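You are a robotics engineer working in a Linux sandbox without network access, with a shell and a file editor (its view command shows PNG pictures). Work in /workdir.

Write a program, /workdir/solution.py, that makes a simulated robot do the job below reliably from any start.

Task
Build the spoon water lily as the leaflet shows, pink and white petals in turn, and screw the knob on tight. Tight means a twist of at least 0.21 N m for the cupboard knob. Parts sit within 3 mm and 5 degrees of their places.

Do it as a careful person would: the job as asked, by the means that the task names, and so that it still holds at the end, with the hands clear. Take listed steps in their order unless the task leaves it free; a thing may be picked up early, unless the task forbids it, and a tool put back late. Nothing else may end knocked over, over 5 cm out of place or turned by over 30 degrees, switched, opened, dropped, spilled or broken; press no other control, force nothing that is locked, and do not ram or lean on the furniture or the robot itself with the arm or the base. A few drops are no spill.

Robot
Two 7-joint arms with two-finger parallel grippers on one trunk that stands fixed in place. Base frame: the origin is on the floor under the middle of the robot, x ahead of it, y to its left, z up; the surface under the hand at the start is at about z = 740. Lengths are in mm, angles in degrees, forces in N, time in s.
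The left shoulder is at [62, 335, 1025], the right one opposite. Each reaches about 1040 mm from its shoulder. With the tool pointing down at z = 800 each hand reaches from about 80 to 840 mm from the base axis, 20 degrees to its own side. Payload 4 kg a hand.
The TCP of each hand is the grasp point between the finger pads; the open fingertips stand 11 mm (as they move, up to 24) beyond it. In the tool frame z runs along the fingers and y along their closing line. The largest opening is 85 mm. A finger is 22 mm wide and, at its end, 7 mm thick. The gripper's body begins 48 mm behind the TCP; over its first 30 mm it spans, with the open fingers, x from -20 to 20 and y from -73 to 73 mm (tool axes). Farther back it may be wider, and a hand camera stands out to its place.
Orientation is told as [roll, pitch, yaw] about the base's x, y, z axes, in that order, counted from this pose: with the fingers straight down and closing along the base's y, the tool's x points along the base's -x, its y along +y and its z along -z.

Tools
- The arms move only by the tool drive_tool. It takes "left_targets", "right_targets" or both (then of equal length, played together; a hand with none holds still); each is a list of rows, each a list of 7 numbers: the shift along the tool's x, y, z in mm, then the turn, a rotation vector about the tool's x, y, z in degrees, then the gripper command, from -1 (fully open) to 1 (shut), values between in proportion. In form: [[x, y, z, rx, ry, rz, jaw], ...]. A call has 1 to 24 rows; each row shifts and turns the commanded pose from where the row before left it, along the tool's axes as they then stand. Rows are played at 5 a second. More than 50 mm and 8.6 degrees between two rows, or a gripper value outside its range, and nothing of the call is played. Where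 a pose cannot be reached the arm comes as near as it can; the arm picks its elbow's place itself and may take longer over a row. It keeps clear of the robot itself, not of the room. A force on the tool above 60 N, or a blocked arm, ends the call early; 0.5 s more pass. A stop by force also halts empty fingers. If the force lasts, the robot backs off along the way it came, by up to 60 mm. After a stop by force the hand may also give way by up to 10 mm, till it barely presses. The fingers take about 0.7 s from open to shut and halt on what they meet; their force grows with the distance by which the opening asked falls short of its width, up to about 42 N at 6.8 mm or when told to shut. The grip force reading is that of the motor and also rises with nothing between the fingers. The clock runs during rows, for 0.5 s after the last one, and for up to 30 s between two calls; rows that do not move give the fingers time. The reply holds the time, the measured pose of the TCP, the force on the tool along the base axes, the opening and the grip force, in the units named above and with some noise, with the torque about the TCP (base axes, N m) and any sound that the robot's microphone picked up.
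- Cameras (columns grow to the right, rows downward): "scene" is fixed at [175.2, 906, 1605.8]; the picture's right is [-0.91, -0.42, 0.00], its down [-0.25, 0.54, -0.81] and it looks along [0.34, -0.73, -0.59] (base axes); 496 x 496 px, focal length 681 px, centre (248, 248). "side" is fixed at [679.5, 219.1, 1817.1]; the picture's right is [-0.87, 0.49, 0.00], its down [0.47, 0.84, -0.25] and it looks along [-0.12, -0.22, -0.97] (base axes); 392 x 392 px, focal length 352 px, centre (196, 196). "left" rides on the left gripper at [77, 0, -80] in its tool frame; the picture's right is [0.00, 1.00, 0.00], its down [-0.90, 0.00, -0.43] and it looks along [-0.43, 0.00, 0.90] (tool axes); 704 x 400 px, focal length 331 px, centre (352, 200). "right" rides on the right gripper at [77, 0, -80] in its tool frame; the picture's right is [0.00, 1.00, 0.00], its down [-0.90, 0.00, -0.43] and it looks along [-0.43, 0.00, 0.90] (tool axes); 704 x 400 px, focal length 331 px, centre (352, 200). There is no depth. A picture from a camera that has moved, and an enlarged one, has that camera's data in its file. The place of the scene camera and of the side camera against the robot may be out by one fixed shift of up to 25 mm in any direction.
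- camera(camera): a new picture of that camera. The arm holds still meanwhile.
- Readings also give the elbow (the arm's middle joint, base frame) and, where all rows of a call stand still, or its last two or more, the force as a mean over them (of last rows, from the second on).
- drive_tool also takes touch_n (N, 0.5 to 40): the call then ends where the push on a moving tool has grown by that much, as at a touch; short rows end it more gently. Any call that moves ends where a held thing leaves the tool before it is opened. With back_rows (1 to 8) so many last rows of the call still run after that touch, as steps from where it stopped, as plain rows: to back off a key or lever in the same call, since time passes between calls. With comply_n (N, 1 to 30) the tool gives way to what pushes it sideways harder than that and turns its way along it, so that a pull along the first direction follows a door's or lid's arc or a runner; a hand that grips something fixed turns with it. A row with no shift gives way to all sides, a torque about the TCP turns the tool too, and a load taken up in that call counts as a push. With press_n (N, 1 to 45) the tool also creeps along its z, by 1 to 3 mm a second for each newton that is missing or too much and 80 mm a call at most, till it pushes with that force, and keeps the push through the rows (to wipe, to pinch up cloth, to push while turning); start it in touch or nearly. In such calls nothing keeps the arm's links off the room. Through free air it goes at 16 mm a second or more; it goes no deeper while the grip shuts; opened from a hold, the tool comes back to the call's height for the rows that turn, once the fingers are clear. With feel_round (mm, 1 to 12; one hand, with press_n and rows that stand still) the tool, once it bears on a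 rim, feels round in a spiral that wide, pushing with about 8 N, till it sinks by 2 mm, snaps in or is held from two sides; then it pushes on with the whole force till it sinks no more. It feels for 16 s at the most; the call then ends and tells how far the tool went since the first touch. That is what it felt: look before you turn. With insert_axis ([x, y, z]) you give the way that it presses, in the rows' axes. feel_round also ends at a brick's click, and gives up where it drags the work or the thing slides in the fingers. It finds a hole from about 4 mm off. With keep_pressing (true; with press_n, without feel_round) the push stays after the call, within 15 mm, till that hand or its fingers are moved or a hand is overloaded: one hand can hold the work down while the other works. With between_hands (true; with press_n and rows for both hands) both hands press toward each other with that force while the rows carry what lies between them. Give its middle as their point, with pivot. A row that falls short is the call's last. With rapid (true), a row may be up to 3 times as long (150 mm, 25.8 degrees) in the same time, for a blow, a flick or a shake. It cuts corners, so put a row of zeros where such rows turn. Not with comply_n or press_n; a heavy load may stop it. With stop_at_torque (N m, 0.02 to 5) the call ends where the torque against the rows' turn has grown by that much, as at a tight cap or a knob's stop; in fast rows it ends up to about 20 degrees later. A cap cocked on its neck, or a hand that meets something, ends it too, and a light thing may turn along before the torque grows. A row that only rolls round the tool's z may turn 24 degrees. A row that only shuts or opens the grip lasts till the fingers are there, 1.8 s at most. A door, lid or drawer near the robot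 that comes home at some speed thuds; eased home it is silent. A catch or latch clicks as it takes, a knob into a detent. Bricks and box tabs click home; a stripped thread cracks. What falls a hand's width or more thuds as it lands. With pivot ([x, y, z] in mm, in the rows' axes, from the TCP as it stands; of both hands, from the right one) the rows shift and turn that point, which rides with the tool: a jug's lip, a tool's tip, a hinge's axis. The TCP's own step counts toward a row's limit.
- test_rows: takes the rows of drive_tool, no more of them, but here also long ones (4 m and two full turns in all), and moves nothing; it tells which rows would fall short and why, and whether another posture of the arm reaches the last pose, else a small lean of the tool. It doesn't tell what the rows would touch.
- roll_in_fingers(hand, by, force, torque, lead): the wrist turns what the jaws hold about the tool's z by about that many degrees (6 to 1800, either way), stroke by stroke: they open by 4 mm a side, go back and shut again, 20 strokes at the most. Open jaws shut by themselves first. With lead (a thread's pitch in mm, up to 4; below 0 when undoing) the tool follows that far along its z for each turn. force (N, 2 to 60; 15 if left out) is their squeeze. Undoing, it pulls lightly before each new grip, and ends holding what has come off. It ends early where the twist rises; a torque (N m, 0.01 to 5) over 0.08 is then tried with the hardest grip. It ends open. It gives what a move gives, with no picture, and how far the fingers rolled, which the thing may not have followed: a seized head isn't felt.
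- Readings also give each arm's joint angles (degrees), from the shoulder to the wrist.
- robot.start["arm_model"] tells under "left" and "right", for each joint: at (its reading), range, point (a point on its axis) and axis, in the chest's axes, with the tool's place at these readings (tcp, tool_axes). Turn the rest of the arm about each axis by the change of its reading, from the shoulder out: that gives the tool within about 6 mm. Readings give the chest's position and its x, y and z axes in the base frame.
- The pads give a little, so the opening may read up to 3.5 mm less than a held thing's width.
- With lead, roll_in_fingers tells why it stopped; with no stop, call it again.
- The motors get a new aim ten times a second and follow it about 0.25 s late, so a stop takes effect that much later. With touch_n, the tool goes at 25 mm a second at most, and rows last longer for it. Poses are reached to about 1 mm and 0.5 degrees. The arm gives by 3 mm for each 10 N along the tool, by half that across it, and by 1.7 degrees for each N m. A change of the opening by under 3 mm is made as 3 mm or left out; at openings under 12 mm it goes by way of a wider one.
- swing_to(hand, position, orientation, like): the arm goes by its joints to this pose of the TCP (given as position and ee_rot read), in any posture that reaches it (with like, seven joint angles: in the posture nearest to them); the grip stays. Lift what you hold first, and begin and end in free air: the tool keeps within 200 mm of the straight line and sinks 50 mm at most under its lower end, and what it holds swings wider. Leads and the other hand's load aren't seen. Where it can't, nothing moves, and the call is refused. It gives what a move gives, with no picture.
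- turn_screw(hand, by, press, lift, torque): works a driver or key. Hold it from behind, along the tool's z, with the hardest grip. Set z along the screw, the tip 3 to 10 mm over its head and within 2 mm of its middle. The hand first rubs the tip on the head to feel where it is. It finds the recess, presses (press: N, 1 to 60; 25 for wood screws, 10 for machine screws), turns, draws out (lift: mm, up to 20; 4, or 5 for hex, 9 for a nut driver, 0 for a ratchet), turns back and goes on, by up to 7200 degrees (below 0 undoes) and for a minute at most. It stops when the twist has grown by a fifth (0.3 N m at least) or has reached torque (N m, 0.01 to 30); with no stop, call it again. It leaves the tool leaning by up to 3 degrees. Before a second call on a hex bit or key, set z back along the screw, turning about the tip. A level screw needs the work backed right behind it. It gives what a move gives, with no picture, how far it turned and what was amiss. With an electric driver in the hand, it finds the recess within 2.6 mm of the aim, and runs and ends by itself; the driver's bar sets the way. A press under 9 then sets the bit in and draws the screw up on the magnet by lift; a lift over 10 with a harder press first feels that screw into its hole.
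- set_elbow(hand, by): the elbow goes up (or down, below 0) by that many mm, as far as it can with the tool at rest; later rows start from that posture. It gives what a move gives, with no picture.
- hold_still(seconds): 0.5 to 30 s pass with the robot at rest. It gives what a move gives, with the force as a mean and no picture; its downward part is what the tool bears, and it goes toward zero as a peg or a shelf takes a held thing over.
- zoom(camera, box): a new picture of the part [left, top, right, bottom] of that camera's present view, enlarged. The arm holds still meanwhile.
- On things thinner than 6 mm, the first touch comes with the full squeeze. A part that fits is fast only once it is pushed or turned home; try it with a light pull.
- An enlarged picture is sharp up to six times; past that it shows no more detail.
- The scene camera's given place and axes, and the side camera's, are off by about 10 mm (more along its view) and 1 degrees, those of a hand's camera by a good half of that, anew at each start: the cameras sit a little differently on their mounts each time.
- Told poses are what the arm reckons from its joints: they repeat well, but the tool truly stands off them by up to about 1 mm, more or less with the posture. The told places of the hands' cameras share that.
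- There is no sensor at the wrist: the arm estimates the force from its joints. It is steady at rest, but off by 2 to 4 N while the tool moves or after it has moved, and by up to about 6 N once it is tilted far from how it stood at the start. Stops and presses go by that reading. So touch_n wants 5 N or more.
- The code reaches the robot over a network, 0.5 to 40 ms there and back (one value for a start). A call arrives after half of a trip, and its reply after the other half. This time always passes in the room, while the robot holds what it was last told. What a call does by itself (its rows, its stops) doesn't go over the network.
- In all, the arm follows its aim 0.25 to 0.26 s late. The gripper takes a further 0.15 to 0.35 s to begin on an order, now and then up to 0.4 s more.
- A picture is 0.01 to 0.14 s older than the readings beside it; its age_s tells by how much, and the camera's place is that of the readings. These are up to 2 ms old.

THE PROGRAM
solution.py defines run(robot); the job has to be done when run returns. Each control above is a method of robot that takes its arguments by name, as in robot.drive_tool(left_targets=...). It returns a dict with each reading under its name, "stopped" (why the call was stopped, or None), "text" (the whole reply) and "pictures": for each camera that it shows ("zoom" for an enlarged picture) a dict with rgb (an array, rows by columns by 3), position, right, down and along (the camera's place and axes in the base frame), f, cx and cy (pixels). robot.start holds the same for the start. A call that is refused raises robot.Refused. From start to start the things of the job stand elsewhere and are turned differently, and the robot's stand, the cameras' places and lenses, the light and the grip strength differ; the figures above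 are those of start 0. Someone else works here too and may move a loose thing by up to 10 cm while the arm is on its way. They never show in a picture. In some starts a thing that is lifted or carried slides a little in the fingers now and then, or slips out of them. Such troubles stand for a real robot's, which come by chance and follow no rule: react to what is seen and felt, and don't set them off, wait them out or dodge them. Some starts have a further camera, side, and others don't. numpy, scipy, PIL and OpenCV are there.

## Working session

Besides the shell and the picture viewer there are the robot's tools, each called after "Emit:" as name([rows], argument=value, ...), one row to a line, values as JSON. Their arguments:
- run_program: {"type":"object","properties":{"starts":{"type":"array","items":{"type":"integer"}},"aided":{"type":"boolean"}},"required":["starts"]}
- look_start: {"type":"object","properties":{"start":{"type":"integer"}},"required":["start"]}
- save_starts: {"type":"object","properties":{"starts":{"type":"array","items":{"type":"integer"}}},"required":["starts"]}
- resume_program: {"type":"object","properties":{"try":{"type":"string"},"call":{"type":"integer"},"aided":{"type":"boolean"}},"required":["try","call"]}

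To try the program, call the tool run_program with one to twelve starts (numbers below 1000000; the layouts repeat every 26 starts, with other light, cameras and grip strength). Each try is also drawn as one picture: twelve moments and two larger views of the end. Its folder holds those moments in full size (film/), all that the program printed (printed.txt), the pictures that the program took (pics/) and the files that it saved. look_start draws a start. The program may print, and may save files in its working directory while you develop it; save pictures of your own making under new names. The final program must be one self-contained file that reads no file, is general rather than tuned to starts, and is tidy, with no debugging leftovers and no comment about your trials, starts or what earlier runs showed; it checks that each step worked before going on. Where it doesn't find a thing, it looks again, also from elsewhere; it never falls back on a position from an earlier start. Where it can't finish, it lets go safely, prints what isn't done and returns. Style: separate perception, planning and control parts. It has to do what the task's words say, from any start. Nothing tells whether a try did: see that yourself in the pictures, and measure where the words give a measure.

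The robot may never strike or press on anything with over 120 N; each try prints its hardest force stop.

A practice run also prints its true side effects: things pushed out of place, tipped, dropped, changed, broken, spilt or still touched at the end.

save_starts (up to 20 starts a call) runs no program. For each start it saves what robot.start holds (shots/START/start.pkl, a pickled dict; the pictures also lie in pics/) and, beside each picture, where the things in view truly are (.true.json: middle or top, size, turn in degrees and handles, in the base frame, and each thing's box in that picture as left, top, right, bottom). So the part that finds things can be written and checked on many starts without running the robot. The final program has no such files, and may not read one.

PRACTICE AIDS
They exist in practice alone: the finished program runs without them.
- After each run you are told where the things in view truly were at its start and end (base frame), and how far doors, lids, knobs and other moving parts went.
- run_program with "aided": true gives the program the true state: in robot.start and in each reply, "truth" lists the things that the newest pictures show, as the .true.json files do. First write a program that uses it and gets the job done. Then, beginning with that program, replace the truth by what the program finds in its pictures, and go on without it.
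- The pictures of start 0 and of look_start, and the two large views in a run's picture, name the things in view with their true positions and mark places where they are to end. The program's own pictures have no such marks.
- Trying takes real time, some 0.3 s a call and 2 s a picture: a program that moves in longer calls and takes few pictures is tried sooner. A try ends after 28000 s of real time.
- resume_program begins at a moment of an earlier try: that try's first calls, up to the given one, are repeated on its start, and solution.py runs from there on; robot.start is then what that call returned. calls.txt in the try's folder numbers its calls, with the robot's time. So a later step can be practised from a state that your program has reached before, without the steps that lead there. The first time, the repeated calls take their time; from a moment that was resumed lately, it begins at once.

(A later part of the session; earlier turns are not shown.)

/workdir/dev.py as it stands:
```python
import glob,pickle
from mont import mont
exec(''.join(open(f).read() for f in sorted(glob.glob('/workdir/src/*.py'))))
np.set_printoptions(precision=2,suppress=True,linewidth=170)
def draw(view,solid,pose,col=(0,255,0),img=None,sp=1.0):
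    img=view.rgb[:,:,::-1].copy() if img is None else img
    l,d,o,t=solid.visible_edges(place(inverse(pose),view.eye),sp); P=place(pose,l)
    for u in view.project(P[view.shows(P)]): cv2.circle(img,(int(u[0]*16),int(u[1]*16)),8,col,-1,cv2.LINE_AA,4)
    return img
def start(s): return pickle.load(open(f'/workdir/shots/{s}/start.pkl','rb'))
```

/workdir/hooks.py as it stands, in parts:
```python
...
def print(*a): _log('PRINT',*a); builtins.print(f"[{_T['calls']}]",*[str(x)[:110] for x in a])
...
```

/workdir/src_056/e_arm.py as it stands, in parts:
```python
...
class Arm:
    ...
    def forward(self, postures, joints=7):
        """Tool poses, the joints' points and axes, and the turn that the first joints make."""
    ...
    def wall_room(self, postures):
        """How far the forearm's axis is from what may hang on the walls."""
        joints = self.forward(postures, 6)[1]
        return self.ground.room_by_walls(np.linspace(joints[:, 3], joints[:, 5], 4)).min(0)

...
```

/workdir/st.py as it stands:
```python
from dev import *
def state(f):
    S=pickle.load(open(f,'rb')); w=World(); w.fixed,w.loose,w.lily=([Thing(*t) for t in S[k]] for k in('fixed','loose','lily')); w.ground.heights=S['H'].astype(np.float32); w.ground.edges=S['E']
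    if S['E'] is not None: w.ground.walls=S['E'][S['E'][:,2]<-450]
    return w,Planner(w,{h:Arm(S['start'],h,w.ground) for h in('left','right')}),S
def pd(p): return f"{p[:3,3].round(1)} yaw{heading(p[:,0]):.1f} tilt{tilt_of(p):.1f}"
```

```bash
cd /workdir && cat > t2.py <<'E'
from st import *
w,pl,S=state('runs/065_start226/state_1072.pkl')
print(w.ground.walls,[(t.kind,pd(t.pose)) for t in w.fixed])
arm=pl.arms['right']
for q in ([-17,73,0,27,-10,74,-116],[-17.6,63.6,0.3,27.8,-10.3,82.4,-116.7],[-21.83,64.23,0.,29.28,-20.74,77.99,-110.81],[-18.4,63.5,0.2,28.1,-18.3,79.8,-112.5],[-19,63,-1,29,-20,78,-111],[-18,62,-1,31,-20,76,-111]):
    q=np.array([q],float); T,J,_,_=arm.forward(q); W=w.ground.walls
    print(T[0,:3,3].round(),'elbow',J[0,3].round(),'wrist',J[0,5].round(),'room',arm.wall_room(q).round(),'to wall',-(J[0,[3,5],:2]@W[:,:2].T+W[:,2]).max(1).round())
E
python t2.py; grep -h "find_lily\|drag pull\|TAKE.*stand\|held thing left" runs/0[456]*/log.txt | grep -B3 "drag pull.*stand" | grep -v "^--" | cut -c1-130 | grep -v "TAKE" | head -70
```

```text
[[   -0.16     0.99  -697.15]
 [    1.      -0.   -1097.5 ]
 [    1.       0.05 -1063.79]
 [    0.       1.    -832.5 ]
 [    0.17     0.99  -962.68]
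 [   -0.15     0.99  -702.02]
 [   -0.15     0.99  -698.89]
 [    0.      -1.    -827.5 ]
 [   -0.32    -0.95  -570.79]
 [   -0.17    -0.99  -637.32]
 [   -0.16    -0.99  -639.1 ]] [('leaflet', '[830.1  -0.4 737. ] yaw0.3 tilt0.4')]
[ 788. -497.  790.] elbow [ 443. -453. 1148.] wrist [ 741. -537. 1093.] room [291.] to wall [265. 232.]
[ 767. -497.  901.] elbow [ 418. -449. 1212.] wrist [ 719. -538. 1204.] room [223.] to wall [265. 226.]
[ 787. -504.  902.] elbow [ 410. -476. 1208.] wrist [ 704. -586. 1188.] room [210.] to wall [237. 177.]
[ 790. -472.  913.] elbow [ 416. -454. 1212.] wrist [ 716. -547. 1204.] room [217.] to wall [259. 217.]
[ 799. -465.  920.] elbow [ 413. -457. 1216.] wrist [ 713. -550. 1205.] room [214.] to wall [256. 214.]
[ 803. -453.  922.] elbow [ 412. -450. 1222.] wrist [ 713. -538. 1206.] room [221.] to wall [263. 226.]
[1128 1525s] PRINT Trying again: a move was stopped: stopped in row 3 (right hand): the held thing left the tool; the commanded po
[229 349s]    call drive_tool {'touch_n': 10} stopped: stopped in row 3 (right hand): the held thing left the tool {} [349.2, 10.2
[239 366s]    drag pull [-21.65  12.5    0.  ] moved {'stand': array([-21.5,  11.9,   0. ])}  
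[362 539s]    call drive_tool {} stopped: stopped in row 1 (left hand): the held thing left the tool {} [516.7, -117.2, 807.0] [-0
[362 540s] PRINT Trying again: a move was stopped: stopped in row 1 (left hand): the held thing left the tool; the commanded pose 
[332 494s]    drag pull [-70.   0.   0.] moved {'stand': array([-69.1,  -0.6,   0. ])}  
[1291 1762s]    call swing_to {} stopped: stopped (left hand): the held thing left the tool {'heard': 'thud'} [458.0, 34.1, 1030.2
[1291 1763s] PRINT Trying again: a swing was stopped: stopped (left hand): the held thing left the tool; the commanded pose is now
[245 364s]    drag pull [-21.65  12.5    0.  ] moved {'stand': array([-22.4,  12.1,   0. ])}  
[627 876s]    call swing_to {} stopped: stopped (left hand): the held thing left the tool {'heard': 'thud, thud'} [561.0, 162.3, 9
[627 877s] PRINT Trying again: a swing was stopped: stopped (left hand): the held thing left the tool; the commanded pose is now t
[679 943s]    drag pull [  -0. -100.    0.] moved {'stand': array([-21.9, -86.9,   0. ]), 'long rack': array([0., 0., 0.])}  cpu6
[326 518s]    call swing_to {} stopped: stopped (right hand): the held thing left the tool {'heard': 'thud'} [480.6, 66.5, 953.7] 
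[326 519s] PRINT Trying again: a swing was stopped: stopped (right hand): the held thing left the tool; the commanded pose is now 
[547 778s]    drag pull [-100.    0.    0.] moved {'stand': array([-99. ,  -0.2,   0. ])}  
[1185 1625s]    call drive_tool {} stopped: stopped in row 3 (left hand): the held thing left the tool {} [898.5, 287.5, 810.3] [0
[1185 1626s] PRINT Trying again: a move was stopped: stopped in row 3 (left hand): the held thing left the tool; the commanded pos
[140 242s]    drag pull [-21.65  12.5    0.  ] moved {'stand': array([-21.6,  11.9,   0. ])}  
[315 498s]    drag pull [-25.   0.   0.] moved {'stand': array([-21.6,  11.9,   0. ]), 'long rack': array([-25.5,   0. ,   0. ])} 
[655 962s]    drag pull [25.  0.  0.] moved {'stand': array([-21.6,  11.9,   0. ]), 'long rack': array([-1. , -0.5,  0. ])}  
[779 1119s] PRINT Trying again: a move was stopped: stopped in row 3 (right hand): the held thing left the tool; the commanded pos
[139 226s]    find_lily d=[0.7  0.38 0.34] r=[0.  0.1 0.8] score 0.84 n173 
[153 234s]    drag pull [-21.65 -12.5    0.  ] moved {'stand': array([-22.6, -12.6,   0. ])}  
[628 880s] PRINT Trying again: a move was stopped: stopped in row 3 (left hand): the held thing left the tool; the commanded pose 
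[187 303s]    find_lily d=[-0.21  0.87  1.31] r=[-0.  -0.2  1.3] score 0.83 n173 
[202 312s]    drag pull [-38.97  22.5    0.  ] moved {'stand': array([-38.4,  22.4,   0. ])}  
[309 506s] PRINT Trying again: a move was stopped: stopped in row 3 (right hand): the held thing left the tool; the commanded pose
[127 232s]    find_lily d=[-0.21  0.5   0.68] r=[-0.   0.1  0. ] score 0.84 n172 
[142 243s]    drag pull [-21.65  12.5    0.  ] moved {'stand': array([-21.7,  12.3,   0. ])}  
[308 474s]    drag pull [-25.   0.   0.] moved {'stand': array([-21.7,  12.3,   0. ]), 'long rack': array([-24.4,  -0.1,   0. ])} 
[647 935s]    drag pull [25.  0.  0.] moved {'stand': array([-21.7,  12.3,   0. ]), 'long rack': array([ 1. , -0.5,  0. ])}  
[484 736s] PRINT Trying again: a swing was stopped: stopped (left hand): the held thing left the tool; the commanded pose is now t
[533 809s]    find_lily d=[0.34 0.99 0.8 ] r=[-0.1 -0.1 -1.4] score 0.67 n466 
[547 818s]    drag pull [-35.   -60.62   0.  ] moved {'long rack': array([0., 0., 0.]), 'stand': array([-36.1, -61.6,   0. ])}  
[829 1159s] PRINT Trying again: a swing was stopped: stopped (right hand): the held thing left the tool; the commanded pose is now
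[138 239s]    find_lily d=[1.48 0.44 0.56] r=[-0.  -0.  -0.8] score 0.84 n173 
[152 247s]    drag pull [-21.65 -12.5    0.  ] moved {'stand': array([-23. , -13.9,   0. ])}  
[628 954s] PRINT Trying again: a swing was stopped: stopped (left hand): the held thing left the tool; the commanded pose is now t
[183 302s]    find_lily d=[-0.44 -0.07  0.68] r=[-0.   0.   0.6] score 0.84 n173 
[198 310s]    drag pull [-38.97  22.5    0.  ] moved {'stand': array([-39.4,  23.7,   0. ])}  
[872 1241s] PRINT Trying again: a move was stopped: stopped in row 3 (right hand): the held thing left the tool; the commanded pos
[236 358s]    find_lily d=[0.33 1.16 0.3 ] r=[ 0.2 -0.   0.3] score 0.83 n173 
[251 366s]    drag pull [-38.97  22.5    0.  ] moved {'stand': array([-37.8,  22.1,   0. ])}  
[827 1167s] PRINT Trying again: a swing was stopped: stopped (right hand): the held thing left the tool; the commanded pose is now
[869 1222s]    find_lily d=[-46.29  81.91   1.45] r=[  0.1   0.2 -12.8] score 0.80 n406 
[883 1230s]    drag pull [  0. 100.   0.] moved {'stand': array([ 1.9, 95.8,  0. ])}  
[897 1266s]    call drive_tool {'touch_n': 15} stopped: stopped in row 5 (right hand): the held thing left the tool {} [656.6, -66
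[908 1281s]    find_lily d=[-53.83  67.21   1.01] r=[0.1 0.1 2. ] score 0.79 n406 
[923 1292s]    drag pull [  0. 100.   0.] moved {'stand': array([  5.8, 182.4,   0. ])}  
[940 1329s]    call drive_tool {'touch_n': 15} stopped: stopped in row 4 (right hand): the held thing left the tool {} [651.0, -73
[951 1344s]    find_lily d=[-53.22  58.15   0.83] r=[ 0.1  0.1 -5.2] score 0.79 n413 
[966 1355s]    drag pull [  0. 100.   0.] moved {'stand': array([  7.7, 261.4,   0. ])}  
[981 1390s]    call drive_tool {'touch_n': 15} stopped: stopped in row 11 (right hand): the held thing left the tool {} [654.2, -5
[992 1406s]    find_lily d=[-72.38  70.63   0.56] r=[ 0.2 -0.1  4.2] score 0.78 n403 
[1007 1417s]    drag pull [  0. 100.   0.] moved {'stand': array([  9.8, 362.5,   0. ])}  
[1023 1448s]    call drive_tool {'touch_n': 15} stopped: stopped in row 24 (right hand): the held thing left the tool {} [655.8, -
[1034 1468s]    find_lily d=[-43.59  56.06   0.89] r=[ 0.1 -0.  -2.9] score 0.80 n417 
[1049 1479s]    drag pull [  0. 100.   0.] moved {'stand': array([ 13.4, 434.3,   0. ])}  
[1064 1512s]    call drive_tool {} stopped: stopped in row 2 (right hand): the held thing left the tool {} [652.9, -109.0, 882.0] 
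[1074 1523s]    find_lily d=[-23.22  27.82   0.44] r=[0.2 0.1 3.8] score 0.82 n421 
[1089 1534s]    drag pull [  0. 100.   0.] moved {'stand': array([ 16.6, 472.7,   0. ])}  
[1106 1572s]    call drive_tool {'touch_n': 15} stopped: stopped in row 10 (right hand): the held thing left the tool {} [649.9, -
[1117 1587s]    find_lily d=[-71.05  73.61   0.41] r=[ 0.3 -0.1 -8.1] score 0.80 n402 
[1132 1598s]    drag pull [  0. 100.   0.] moved {'stand': array([ 17.2, 574.6,   0. ])}  cpu5
[1175 1677s]    call drive_tool {'touch_n': 15} stopped: stopped in row 7 (right hand): the held thing left the tool {} [657.1, -5
[1186 1692s]    find_lily d=[-66.24  65.25   0.52] r=[ 0.2  0.  -3.7] score 0.80 n408 
[1201 1703s]    drag pull [  0. 100.   0.] moved {'stand': array([ 20.5, 667.2,   0. ])}  
[1218 1739s]    call drive_tool {'touch_n': 15} stopped: stopped in row 6 (right hand): the held thing left the tool {} [654.5, -5
[1229 1753s]    find_lily d=[-69.37  55.78   0.47] r=[-0.   0.1  5.9] score 0.79 n409 
[1244 1764s]    drag pull [  0. 100.   0.] moved {'stand': array([ 23.7, 756.2,   0. ])}  
```

View /workdir/runs/065_start226/film.png

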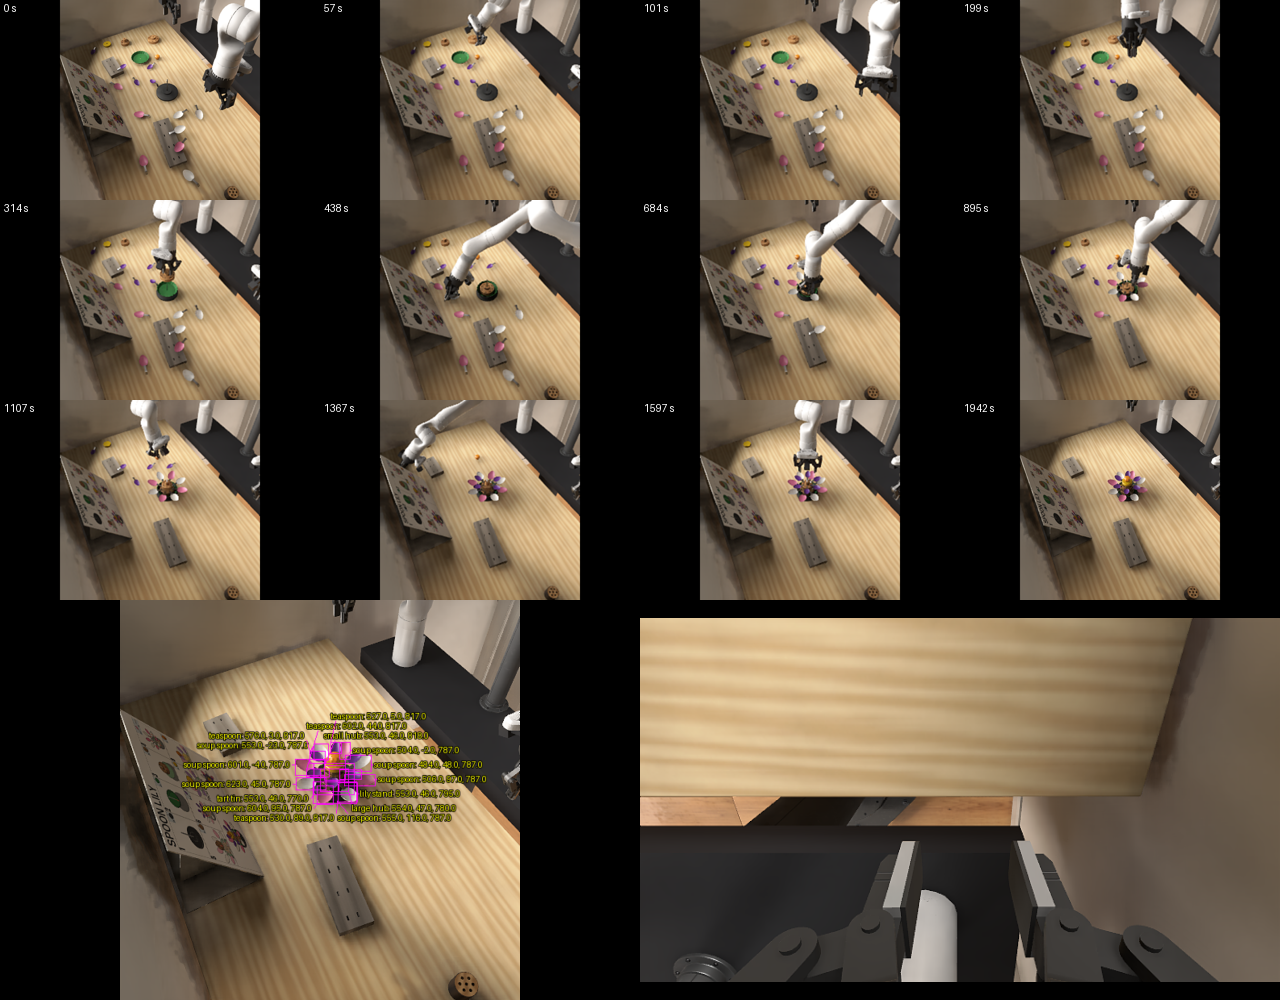

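```bash
cd /workdir; wc -l src/*; cat src/d_find.py
```

```text
   198 src/a_geometry.py
   154 src/b_models.py
   233 src/c_fit.py
   370 src/d_find.py
   113 src/d_world.py
    94 src/e_arm.py
   653 src/f_plan.py
    87 src/f_route.py
   159 src/g_hand.py
   491 src/h_skills.py
   134 src/i_job.py
  2686 total


# ======================================================================================
# Perception: finding the things on the table
# ======================================================================================

@dataclass
class Looks:
    """How a kind of thing shows from above and how it may lie."""
    count: int
    contrast: tuple             # the mix of light, red and yellow in which it stands out
    outline: tuple              # length and breadth
    red: tuple                  # its tones against the table's: least and most
    yellow: tuple
    turns: tuple = (0,)         # the turns against its outline that are worth a try
    rests: tuple = ((0, 0),)    # pitch, and height over the table
    hues: tuple = (-180, 180)   # the angle from red toward yellow
    topples: tuple = ()         # the pitches at which it may lie after a fall
    edgewise: tuple = ()        # its outline if it stands on its rim

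    def suits(self, tones):
        _, red, yellow = tones
        return all(least < value < most for value, (least, most) in (
            (red, self.red), (yellow, self.yellow), (heading([red, yellow]), self.hues)))


FOUND, LIKELY, SURE = 0.5, 0.7, 0.77        # the scores of a fit from which on a find counts as such
SPOON_WAYS = (0, -20, 20, 180, 160, 200), ((25, 0), (5, 15), (193.5, 0))
LOOKS = {
    "stand": Looks(1, (-0.5, 0, -1), (119, 119), (-0.35, 0.1), (-0.7, -0.08)),
    "long rack": Looks(1, (-0.2, 0, -1), (80, 230), (-0.3, 0.1), (-0.6, -0.05), (0, -4, 4)),
    "short rack": Looks(1, (-0.2, 0, -1), (80, 146), (-0.3, 0.1), (-0.6, -0.05), (0, -4, 4)),
    "tin": Looks(1, (0, -1, 0), (112, 112), (-2.0, -0.25), (-0.6, 0.4), (0, 6, 12)),
    "large hub": Looks(1, (0, 2.5, 1.5), (76, 76), (0.03, 0.45), (-0.1, 0.5), (0, 11, 22, 34),
                       topples=(180, 152, 90), edgewise=(88, 36)),
    "small hub": Looks(1, (0, 2.5, 1.5), (56, 56), (0.03, 0.45), (-0.1, 0.5), (0, 15, 30, 45),
                       topples=(180, 125, 90), edgewise=(64, 36)),
    "disc": Looks(1, (0, 0, 1), (52, 52), (-0.2, 0.25), (0.05, 3.0), hues=(69, 135),
                  topples=(180, 90), edgewise=(58, 22)),
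    "knob": Looks(1, (0, 0.8, 0.6), (32, 32), (0.1, 1.5), (0.1, 3.0), (0, 15, 30), topples=(180, 90, 59)),
    "pink spoon": Looks(4, (0, 1.3, -0.7), (55, 38), (0.12, 1.0), (-0.6, -0.05), *SPOON_WAYS),
    "white spoon": Looks(4, (0.5, 0, -1.6), (55, 38), (-0.25, 0.06), (-0.6, -0.05), *SPOON_WAYS),
    "teaspoon": Looks(6, (0, 0.4, -0.8), (41, 28), (0.0, 0.9), (-1.8, -0.35), *SPOON_WAYS),
}


@dataclass(eq=False)
class Thing:
    kind: str
    pose: np.ndarray
    score: float = 0.0
    evidence: float = 0.0       # the score's excess, weighted by how much edge it rests on

    @property
    def solid(self):
        return SHAPES[self.kind]

    @property
    def points(self):
        return place(self.pose, self.solid.points)

    @property
    def middle(self):
        return place(self.pose, self.solid.middle)

    @property
    def centre(self):
        return place(self.pose, centre_of(self.kind))


def gap_between(thing, pose):
    """How far the points of a thing are, at the most, from where this pose puts them."""
    return np.linalg.norm(place(pose, thing.solid.points) - thing.points, axis=1).max()


class Grid:
    """Square cells over the table."""

    def __init__(self, low, high, cell):
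        self.low, self.cell = np.array(low, float), cell
        self.shape = tuple(np.ceil((high - self.low) / cell).astype(int))

    def points(self, z):
        cells = np.indices(self.shape).transpose(1, 2, 0)
        return np.dstack([self.low + (cells + 0.5) * self.cell, np.full(self.shape, z)])

    def cells(self, points):
        return np.clip(((points[..., :2] - self.low) / self.cell).astype(int), 0, np.array(self.shape) - 1)


class TopView:
    """The tones that some views show, redrawn as from straight above."""

    CELL = 2.0

    def __init__(self, views, z=TABLE + 12):
        rim = np.vstack([view.at_height(corners(*zip((0, 0), view.size), [0])[:, :2], z) for view in views])
        low, high = np.clip([rim.min(0)[:2], rim.max(0)[:2]], *ROOM)
        self.points = Grid(low, high + 4 * self.CELL, self.CELL).points(z)
        total, count = 0.0, 0
        for view in views:
            seen = view.overlooks(self.points)
            total, count = total + (view.tones(self.points) - view.table_tones) * seen[..., None], count + seen
        self.tones = (total / np.maximum(count, 1)[..., None]).astype(np.float32)
        self.seen = cv2.erode((count > 0).astype(np.uint8), np.ones((5, 5), np.uint8))

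    def match(self, contrast, line, angles, blur):
        """The best places and turns for a line that has more of the contrast on its left."""
        blur /= self.CELL
        slopes = np.stack(np.gradient(cv2.GaussianBlur(self.tones @ np.float32(contrast), (0, 0), blur)))
        slopes *= self.seen / np.sqrt((slopes ** 2).sum(0) + (0.035 / blur) ** 2)
        responses = []
        for angle in angles:
            turned = place(turn(Z, angle), line) / self.CELL
            spots, index = along_segments(turned[:-1], turned[1:], 0.5)
            inward = np.cross(Z, unit(np.diff(turned, axis=0)))[index] / len(index)
            reach = int(np.abs(spots).max()) + 2
            kernels = np.zeros((2 * reach + 1, 2 * reach + 1, 3), np.float32)
            np.add.at(kernels, tuple((spots[:, :2].round().astype(int) + reach).T), inward)
            responses.append(sum(cv2.filter2D(slopes[k], -1, kernels[..., k], borderType=cv2.BORDER_CONSTANT)
                                 for k in (0, 1)))
        best, which = np.max(responses, axis=0), np.argmax(responses, axis=0)
        peaks = np.argwhere((best == cv2.dilate(best, np.ones((21, 21), np.uint8))) & (best > 0.4))
        peaks = sorted(map(tuple, peaks), key=lambda cell: -best[cell])
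        return [(self.points[cell], angles[which[cell]]) for cell in peaks]

    def spot(self, kind, outline):
        """The places and turns at which a kind of thing may show with that outline."""
        if "rack" in kind:
            line, angles = corners([-1, 1], [-1, 1], [0])[[0, 2, 3, 1, 0]], range(0, 180, 5)
        else:
            line, angles = ring(1, 0)[[*range(32), 0]], range(0, 180, 15 if np.ptp(outline) else 180)
        return self.match(LOOKS[kind].contrast, line * [*outline, 0] / 2, angles, min(outline) / 18)


def hub_for(kind):
    return "small hub" if kind == "teaspoon" else "large hub"


def centre_of(kind):
    """The point of a thing that lies in the middle of its outline."""
    solid = SHAPES[kind]
    return solid.bowl[:3, 3] if isinstance(solid, Spoon) else solid.middle * [1, 1, 0] + 12 * Z


def resting_pose(kind, turned, height, view, point):
    """The pose of a thing so turned and so high over the table that the view shows it at that point."""
    pose = shift(0, 0, height - height_over_table(kind, turned)) @ turned
    centre = place(pose, centre_of(kind))
    return shift(view.at_height(view.project(point), centre[2]) - centre) @ pose


def lying_poses(kind, view, point, angle):
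    """The usual ways in which a thing lies."""
    return [resting_pose(kind, turn(Z, angle + extra) @ turn(Y, pitch), height, view, point)
            for (pitch, height), extra in itertools.product(LOOKS[kind].rests, LOOKS[kind].turns)]


def toppled_poses(kind, pitch, view, point):
    """The ways in which a round part may lie at this pitch after a fall."""
    return [resting_pose(kind, turn(Z, angle) @ turn(Y, pitch), 0, view, point)
            for angle in (LOOKS[kind].turns if pitch == 180 else range(0, 360, 30))]


def tumbled_poses(spoon):
    """Poses of a spoon with its bowl where it seems to be, tipped every way."""
    return [shift(spoon.centre) @ turn(Z, heading(spoon.pose[:, 0]) + angle) @ turn(Y, pitch) @ turn(X, roll)
            @ inverse(spoon.solid.bowl) for angle in (0, 180) for pitch in (-25, 5, 35) for roll in range(0, 360, 45)]


def has_colour(kind, view, pose, outline):
    inside = ring(1, 0, 16) * [*outline, 0] * 0.3 + centre_of(kind)
    return LOOKS[kind].suits(np.median(view.tones(place(pose, inside)[None])[0], axis=0) - view.table_tones)


def as_obstacles(things):
    return [(thing.solid, thing.pose) for thing in things]


def height_over_table(kind, pose):
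    return place(pose, SHAPES[kind].points)[:, 2].min() - TABLE


def settled(kind, pose):
    """The pose of a lying thing, freed of what can only be an error of measurement."""
    if "spoon" not in kind and not 8 < tilt_of(pose) < 172:
        pose = shift(pose[:3, 3]) @ turn(Z, heading(pose[:, 0])) @ turn(X, 180 * (tilt_of(pose) > 90))
    return raised(pose, max(-height_over_table(kind, pose), 0))


def grounded(thing, view):
    """A view tells depth worst: a thing that seems to hover just over the table lies farther down."""
    height, way = height_over_table(thing.kind, thing.pose), unit(thing.centre - view.eye) - Z
    return shift(way * (1 - height) / way[2]) @ thing.pose if 1 < height < 7 else thing.pose


def is_toppled(thing):
    return tilt_of(thing.pose) > (90 if "spoon" in thing.kind else 20)


def lying_slack(thing, doubt):
    """How far off a lying thing may be: spoons and toppled parts can lie askew, all else lies flat."""
    askew = "spoon" in thing.kind or is_toppled(thing)
    return doubt * np.array([1, 1, 1, 1.2, 1.5, 2] if askew else [2, 2, 0.4, 0.15, 0.15, 2])


def fit_lying(kind, guesses, views, blurs, others, former=None):
    """The likeliest way in which a loose thing lies: not in the table, rather upright than not,
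    and rather as it was thought to lie."""
    def doubt(pose):
        anew = not former or gap_between(former, pose) > 8
        return 0.005 * max(-3 - height_over_table(kind, pose), 0) + anew * (0.02 + 0.04 * (tilt_of(pose) > 90))

    solid, slack, others = SHAPES[kind], lying_slack(Thing(kind, guesses[0]), 4), as_obstacles(others)
    fits = [best_fit(solid, guesses, views, slack, (solid.radius / 11, *blurs), others, doubt=doubt)]
    if former:
        fits.append(fit_solid(solid, former.pose, views, lying_slack(former, 1.5), blurs, others))
    fit = max(fits, key=lambda fit: fit.score - doubt(fit.pose))
    return Thing(kind, settled(kind, fit.pose), fit.score, (fit.score - FOUND) * fit.count)


def or_toppled(thing, seen_in, views, blurs, others):
    """A round part as it has been fitted, or toppled if that suits the views better."""
    pitches = LOOKS[thing.kind].topples
    other = max((fit_lying(thing.kind, toppled_poses(thing.kind, pitch, seen_in, thing.centre), views, blurs, others)
                 for pitch in pitches), key=lambda other: other.score, default=thing)
    unpropped = any(abs(tilt_of(other.pose) - pitch) < 6 for pitch in pitches)
    better = other.evidence > (1.15 if unpropped else 1.6) * thing.evidence
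    return other if better and other.score > max(0.65, thing.score - 0.05) else thing


def refit_lying(thing, seen_in, views, blurs, others):
    """The same for a thing that one view has shown at about its place."""
    guesses = lying_poses(thing.kind, seen_in, thing.centre, heading(thing.pose[:, 0]))
    seen = fit_lying(thing.kind, guesses + [thing.pose], views, blurs, others, thing if len(views) == 1 else None)
    if "spoon" in thing.kind and seen.score < SURE:
        other = fit_lying(thing.kind, tumbled_poses(seen), views, blurs, others)
        seen = other if other.score > seen.score + 0.05 else seen
    return or_toppled(seen, seen_in, views, blurs, others)


def stands_in_line(thing, point, view):
    back = inverse(thing.pose)
    return thing.solid.hides(place(back, [point - 30 * unit(view.eye - point)]), place(back, view.eye))[0]


def sightings(view, kinds, known):
    """Loose things of these kinds in a view, other than the known things."""
    def candidates(kind, outline, covers):
        guesses = (lying_poses(kind, view, point, angle) for point, angle in top.spot(kind, outline)
                   if not any(stands_in_line(thing, point, view) for thing in covers))
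        likely = (poses for poses in guesses if has_colour(kind, view, poses[0], outline))
        for poses in itertools.islice(likely, LOOKS[kind].count + 3):
            thing = fit_lying(kind, poses, [view], blurs, covers)
            thing = thing if thing.score > SURE else or_toppled(thing, view, [view], blurs, covers)
            if thing.score > FOUND:
                yield thing

    top, blurs, found = TopView([view]), (2, 1.2, 0.8, 0.5), []
    for kind in kinds:
        looks, covers = LOOKS[kind], [thing for thing in known if "rack" not in thing.kind or "rack" in kind]
        things = list(candidates(kind, looks.outline, covers))
        if looks.edgewise and all(thing.score < SURE for thing in things):
            things += filter(is_toppled, candidates(kind, looks.edgewise, covers))
        found += things
    return [(thing, view) for thing in found]


def same_place(a, b):
    """Whether two sightings must be of one thing."""
    if ("rack" in a.kind) != ("rack" in b.kind):
        return False
    return np.linalg.norm((a.centre - b.centre)[:2]) < 0.35 * (LOOKS[a.kind].outline[1] + LOOKS[b.kind].outline[1])


def merged(found, views, known):
    """The best sightings, as many of each kind as are still missing, fitted to all views at once."""
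    chosen = []
    for thing, view in sorted(found, key=lambda sighting: -sighting[0].score):
        have = known + [other for other, _ in chosen]
        if (sum(other.kind == thing.kind for other in have) < LOOKS[thing.kind].count
                and not any(same_place(thing, other) for other, _ in chosen)):
            chosen.append((thing, view))
    return [refit_lying(thing, view, [view for view in views if view.frames(thing.points).any()], (2.5, 1.5, 1),
                        known + [other for other, _ in chosen if other is not thing]) for thing, view in chosen]


def find_leaflet(views):
    edge = np.array([[0.0, 210, 0], [0, -210, 0]])
    guesses = [shift(*point[:2], TABLE) @ turn(Z, angle) @ shift(0, aside, 0)
               for point, angle in TopView(views).match((0, 0, -1), edge, range(-40, 41, 2), 3)[:8]
               for aside in (-30, 0, 30)]
    fit = guesses and best_fit(SHAPES["leaflet"], guesses, views, [15, 30, 3, 0.5, 2, 4], (10, 5, 3, 2))
    return [Thing("leaflet", fit.pose, fit.score)] if fit and fit.score > FOUND else []


def largest_patch(mask):
    _, labels, stats, _ = cv2.connectedComponentsWithStats(mask.astype(np.uint8))
    return labels == 1 + stats[1:, cv2.CC_STAT_AREA].argmax()


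def opened(mask, size):
    return cv2.morphologyEx(mask.astype(np.uint8), cv2.MORPH_OPEN, np.ones((size, size), np.uint8)) > 0


class Ground:
    """The bare table, and how high walls and unknown things may stand on it."""

    TALLEST, WALL = 200, 1000
    FITTINGS = (90, 1380)       # how far they may stand out from a wall, and from what height on
    SURELY_FREE = (790, 510)    # the space ahead and to each side that the robot stands in

    def __init__(self):
        self.grid = Grid(*ROOM, 5.0)
        self.heights, self.edges, self.walls = np.zeros(self.grid.shape, np.float32), None, None

    def enclose(self, walls):
        self.walls = np.array(walls, float)
        self.heights[(self.grid.points(0)[..., :2] @ self.walls[:, :2].T + self.walls[:, 2] > 0).any(2)] = self.WALL

    def glance(self, views):
        """Till the table is measured, the arms keep to as much of its breadth as these views show."""
        (ahead, aside), points = self.SURELY_FREE, self.grid.points(TABLE)
        seen = points[opened(self.seen_bare(views, points), 9)][:, 1]
        self.enclose([[1, 0, -ahead]] + [[0, side, -np.max(side * seen - 25, initial=aside)] for side in (-1, 1)])

    def measure(self, views, things):
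        points = self.grid.points(TABLE)
        bare = largest_patch(opened(self.seen_bare(views, points), 3))
        self.edges = ConvexHull(points[bare][:, :2]).equations
        beyond = self.beyond_edges(points)
        doubtful = ~bare & (beyond.max(2) < -15)
        doubtful[doubtful] = np.any([view.shows(points[doubtful], as_obstacles(things), 8.0) for view in views], axis=0)
        unknown = opened(doubtful, 3)
        for height in range(10, self.TALLEST + 1, 10):
            self.heights[unknown] = height
            unknown &= ~self.seen_bare(views, points + height * Z)
        self.enclose(self.edges[self.edges[:, 2] < -450])

    def room_by_walls(self, points):
        """How far points are from the space along the walls in which hooks and rails may hang."""
        depth, lowest = self.FITTINGS
        aside = -(points[..., :2] @ self.walls[:, :2].T + self.walls[:, 2]).max(-1) - depth
        return np.hypot(np.maximum(aside, 0), np.maximum(lowest - points[..., 2], 0))

    def near(self, thing):
        return np.linalg.norm((self.grid.points(0) - thing.middle)[..., :2], axis=2) < thing.solid.radius + 25

    def explain(self, thing):
        """What stood unknown at the place of a newly found thing was that thing."""
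        self.heights[self.near(thing) & (self.heights < self.WALL)] = 0

    def unknown_places(self):
        """The middles of the unknown things, the nearest to the robot first."""
        unknown = (0 < self.heights) & (self.heights < self.WALL)
        middles = cv2.connectedComponentsWithStats(unknown.astype(np.uint8))[3]
        points = [np.r_[self.grid.low + (middle[::-1] + 0.5) * self.grid.cell, TABLE] for middle in middles[1:]]
        return sorted(points, key=np.linalg.norm)

    def beyond_edges(self, points):
        return points[..., :2] @ self.edges[:, :2].T + self.edges[:, 2]

    def inset(self, points):
        """How far points are from the table's nearest edge."""
        return -self.beyond_edges(points).max(-1)

    @staticmethod
    def seen_bare(views, points):
        """Whether in some view the line of sight through each point ends on the table."""
        return np.any([view.overlooks(points) & view.shows_wood(points) for view in views], axis=0)
```

```bash
cd /workdir; cat src/d_world.py; cat src/e_arm.py
```

```text
# ======================================================================================
# Perception: what is known of the table
# ======================================================================================

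class World:
    """The loose things, the lily as far as it is built, and what else stands in the way."""

    def __init__(self):
        self.fixed, self.loose, self.lily, self.ground = [], [], [], Ground()
        self.held = None        # the thing in the fingers, in the tool's frame
        self.vanished = []      # things that a new look did not find at their places
        self.moved = collections.defaultdict(lambda: np.zeros(3))       # how far the hands have moved each kind

    @property
    def things(self):
        return self.fixed + self.loose + self.lily

    @property
    def crown(self):
        """The topmost of the parts on the rod."""
        return [thing for thing in self.lily if "spoon" not in thing.kind][-1]

    def others(self, *things):
        return [thing for thing in self.things if thing not in things]

    def lying(self, *kinds):
        return [thing for thing in self.loose if thing.kind in kinds]

    def built(self, *kinds):
        return [thing for thing in self.lily if thing.kind in kinds]

    def petals_of(self, part):
        return [thing for thing in self.lily if "spoon" in thing.kind and hub_for(thing.kind) == part.kind]

    def forget(self, thing):
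        self.loose = [other for other in self.loose if other is not thing]

    def missing(self):
        known = [thing.kind for thing in [*self.things, self.held] if thing]
        return [kind for kind, looks in LOOKS.items() if known.count(kind) < looks.count]

    def survey(self, views):
        """Takes in views that cover the whole table."""
        self.fixed = find_leaflet(views) or self.fixed
        self.ground.heights[:] = 0
        self.review(views)
        self.ground.measure(views, self.things)

    def review(self, views):
        """Follows the things in new views: forgets those that have left, and adds those newly seen."""
        if self.lily and self.seen_at(self.crown, views) is None:
            self.follow_lily(views)
        for thing in list(self.loose):
            pose = self.seen_at(thing, views)
            if pose is None:
                self.loose.remove(thing)
                self.vanished.append(thing)
            elif gap_between(thing, pose) > 4:
                thing.pose = settled(thing.kind, pose)
        kinds = self.missing()
        if kinds:
            found = [(thing, view) for view in views for thing, view in sightings(view, kinds, self.things)
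                     if not self.may_deceive(thing)]
            for thing in merged(found, views, self.things):
                self.loose.append(thing)
                self.ground.explain(thing)

    def may_deceive(self, thing):
        """Whether a doubtful sighting is among unknown things, or where such sightings have come to nothing."""
        vain = sum(other.kind == thing.kind and np.linalg.norm(other.centre - thing.centre) < 60
                   for other in self.vanished)
        return (thing.score < LIKELY and self.ground.heights[self.ground.near(thing)].any()
                or thing.score < SURE and vain > 2)

    def seen_at(self, thing, views):
        """A thing's pose as far as the views tell, or None if it is no longer at its place."""
        others = as_obstacles(self.others(thing))
        views = [view for view in views if view.shows(thing.points, others).mean() > 0.8]
        if not views:
            return thing.pose
        fit = fit_solid(thing.solid, thing.pose, views, lying_slack(thing, 1.5), (2, 1.2, 0.9), others, 2.0)
        return fit.pose if fit.score > 0.4 and gap_between(thing, fit.pose) < 7 else None

    def follow_lily(self, views, load=()):
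        """Looks for the lily round its last place; returns whether it is found."""
        crown = self.crown
        spots = [spot for spot, _ in TopView(views, crown.centre[2]).spot(crown.kind, LOOKS[crown.kind].outline)
                 if np.linalg.norm(spot - crown.centre) < 140]
        guesses = [shift(spot - crown.centre) @ crown.pose @ turn(Z, angle - LOOKS[crown.kind].turns[-1] / 2)
                   for spot in spots[:3] for angle in LOOKS[crown.kind].turns]
        fit = best_fit(crown.solid, [crown.pose, *guesses], views, lying_slack(crown, 4), (5, 2, 1.2, 0.8),
                       [*as_obstacles(self.others(*self.lily)), *load])
        if fit.score > FOUND:
            alike = len(crown.solid.slots) if self.petals_of(crown) else 1
            motions = [fit.pose @ turn(Z, 360 / alike * k) @ inverse(crown.pose) for k in range(alike)]
            motion = max(motions, key=lambda motion: self.petals_seen(motion, views))
            for thing in self.lily:
                thing.pose = motion @ thing.pose
        return fit.score > FOUND

    def petals_seen(self, motion, views):
        """How often a petal shows its colour at the place where this motion of the lily takes it."""
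        return sum(has_colour(petal.kind, view, motion @ petal.pose, LOOKS[petal.kind].outline)
                   for petal in self.petals_of(self.crown) for view in views)

    def move_lily(self, part, pose):
        """The lily follows one of its parts to a new place; a hub's petals also turn with it."""
        riders = [part, *self.petals_of(part)]
        turned, moved = pose @ inverse(part.pose), shift((pose - part.pose)[:3, 3])
        for thing in self.lily:
            thing.pose = (turned if thing in riders else moved) @ thing.pose


# ======================================================================================
# Planning: the arms' postures
# ======================================================================================

class Arm:
    """The kinematics of one arm, for many postures at once."""

    ELBOW_TWISTS = (0.0, -15.0, 15.0, -30.0, 30.0, -50.0, 50.0)
    MARGINS = np.array([8.0, 8.0, 8.0, 5.0, 8.0, 4.0, 5.0])
    LEAST_BENDS = {1: -30.0, 3: 20.0, 5: 12.0}     # of the shoulder, the elbow and the wrist
    OFF_CHEST = 205.0                              # the wrist's least distance from the middle of the chest

    def __init__(self, start, hand, ground):
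        self.ground, model = ground, start["arm_model"][hand]
        chest = frame(np.array(start["chest axes"]).T, start["chest position"])
        self.points, self.axes = place(chest, model["point"]), unit(np.array(model["axis"]) @ chest[:3, :3].T)
        self.tool = chest @ frame(np.array(model["tool_axes"]).T, model["tcp"])
        tool, points, axes, _ = self.forward(-np.array([model["at"]]))
        self.tool, self.points, self.axes = tool[0], points[0], axes[0]
        self.low, self.high = np.array(model["range"]).T + [self.MARGINS, -self.MARGINS]
        self.low[list(self.LEAST_BENDS)] = list(self.LEAST_BENDS.values())
        self.shoulder = self.points[1]
        self.wrist = place(inverse(self.tool), self.points[5])
        self.links = np.linalg.norm(self.points[[3, 5]] - self.points[[1, 3]], axis=1)

    def forward(self, postures, joints=7):
        """Tool poses, the joints' points and axes, and the turn that the first joints make."""
        moved = np.tile(np.eye(4), (len(postures), 1, 1))
        points, axes = [], []
        for point, axis, angles in list(zip(self.points, self.axes, np.radians(postures).T))[:joints]:
            points.append(moved[:, :3, :3] @ point + moved[:, :3, 3])
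            axes.append(moved[:, :3, :3] @ axis)
            cross = np.cross(np.eye(3), axis)
            angles = angles[:, None, None]
            moved[:, :3, :3] = moved[:, :3, :3] @ (np.eye(3) + np.sin(angles) * cross
                                                   + (1 - np.cos(angles)) * cross @ cross)
            moved[:, :3, 3] = points[-1] - moved[:, :3, :3] @ point
        return moved @ self.tool, np.stack(points, 1), np.stack(axes, 1), moved

    def solve(self, poses, twists):
        """Elbow-up postures for the poses with the third joint given; NaN where there is none."""
        wrists = poses[:, :3, :3] @ self.wrist + poses[:, :3, 3]
        reach = wrists - self.shoulder
        upper, fore = self.links
        bend = np.arccos(np.clip(((reach ** 2).sum(1) - upper ** 2 - fore ** 2) / (2 * upper * fore), -1, 0.98))
        lean = (np.arctan2(np.hypot(reach[:, 0], reach[:, 1]), reach[:, 2])
                - np.arctan2(fore * np.sin(bend), upper + fore * np.cos(bend)))
        signs = np.sign(self.axes[:, 2])
        postures = np.zeros((len(poses), 7))
        postures[:, [0, 1, 3]] = np.degrees([signs[0] * np.arctan2(reach[:, 1], reach[:, 0]), lean, bend]).T
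        postures[:, 2] = twists
        for _ in range(7):
            _, points, axes, moved = self.forward(postures, 4)
            wrist = moved[:, :3, :3] @ self.points[5] + moved[:, :3, 3]
            slopes = np.cross(axes, wrist[:, None] - points)[:, [0, 1, 3]]
            steps = np.linalg.solve(slopes @ slopes.transpose(0, 2, 1) + 25 * np.eye(3),
                                    slopes @ (wrists - wrist)[..., None])[..., 0]
            postures[:, [0, 1, 3]] += np.degrees(np.clip(steps, -0.4, 0.4))
        rest = moved[:, :3, :3].transpose(0, 2, 1) @ poses[:, :3, :3] @ self.tool[:3, :3].T
        postures[:, 4] = signs[4] * np.degrees(np.arctan2(rest[:, 1, 2], rest[:, 0, 2]))
        postures[:, 5] = np.degrees(np.arccos(np.clip(rest[:, 2, 2], -1, 1)))
        postures[:, 6] = signs[6] * np.degrees(np.arctan2(rest[:, 2, 1], -rest[:, 2, 0]))
        good = ((np.linalg.norm(wrists - wrist, axis=1) < 1) & (self.room(postures) > 0).all(1)
                & (np.hypot(wrists[:, 0], np.maximum(reach[:, 2], 0)) > self.OFF_CHEST))
        return np.where(good[:, None], postures, np.nan)

    def room(self, postures):
        return np.minimum(postures - self.low, self.high - postures)

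    def wall_room(self, postures):
        """How far the forearm's axis is from what may hang on the walls."""
        joints = self.forward(postures, 6)[1]
        return self.ground.room_by_walls(np.linspace(joints[:, 3], joints[:, 5], 4)).min(0)

    def strain(self, postures):
        """It grows toward the joints' limits, with the elbow's twist and near the walls."""
        strain = (np.maximum(1 - self.room(postures) / 15, 0) ** 2).sum(1) + np.abs(postures[:, 2]) / 50
        valid = np.isfinite(strain)
        strain[valid] += (np.maximum(110 - self.wall_room(postures[valid]), 0) / 18) ** 2
        return strain

    def postures_along(self, paths):
        """For each short path of tool poses, the easiest postures that follow it, and their strain."""
        paths = np.array(paths)
        count, length, twists = len(paths), paths.shape[1], len(self.ELBOW_TWISTS)
        found = self.solve(np.repeat(paths, twists, axis=0).reshape(-1, 4, 4),
                           np.tile(np.repeat(self.ELBOW_TWISTS, length), count)).reshape(count, twists, length, 7)
        strain = self.strain(found.reshape(-1, 7)).reshape(found.shape[:3]).max(2)
        jumps = np.abs(np.diff(found, axis=2)).max((2, 3), initial=0)
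        strain = np.where(jumps < 60, np.nan_to_num(strain, nan=np.inf), np.inf)
        best = strain.argmin(1)
        return found[np.arange(count), best], strain[np.arange(count), best]
```

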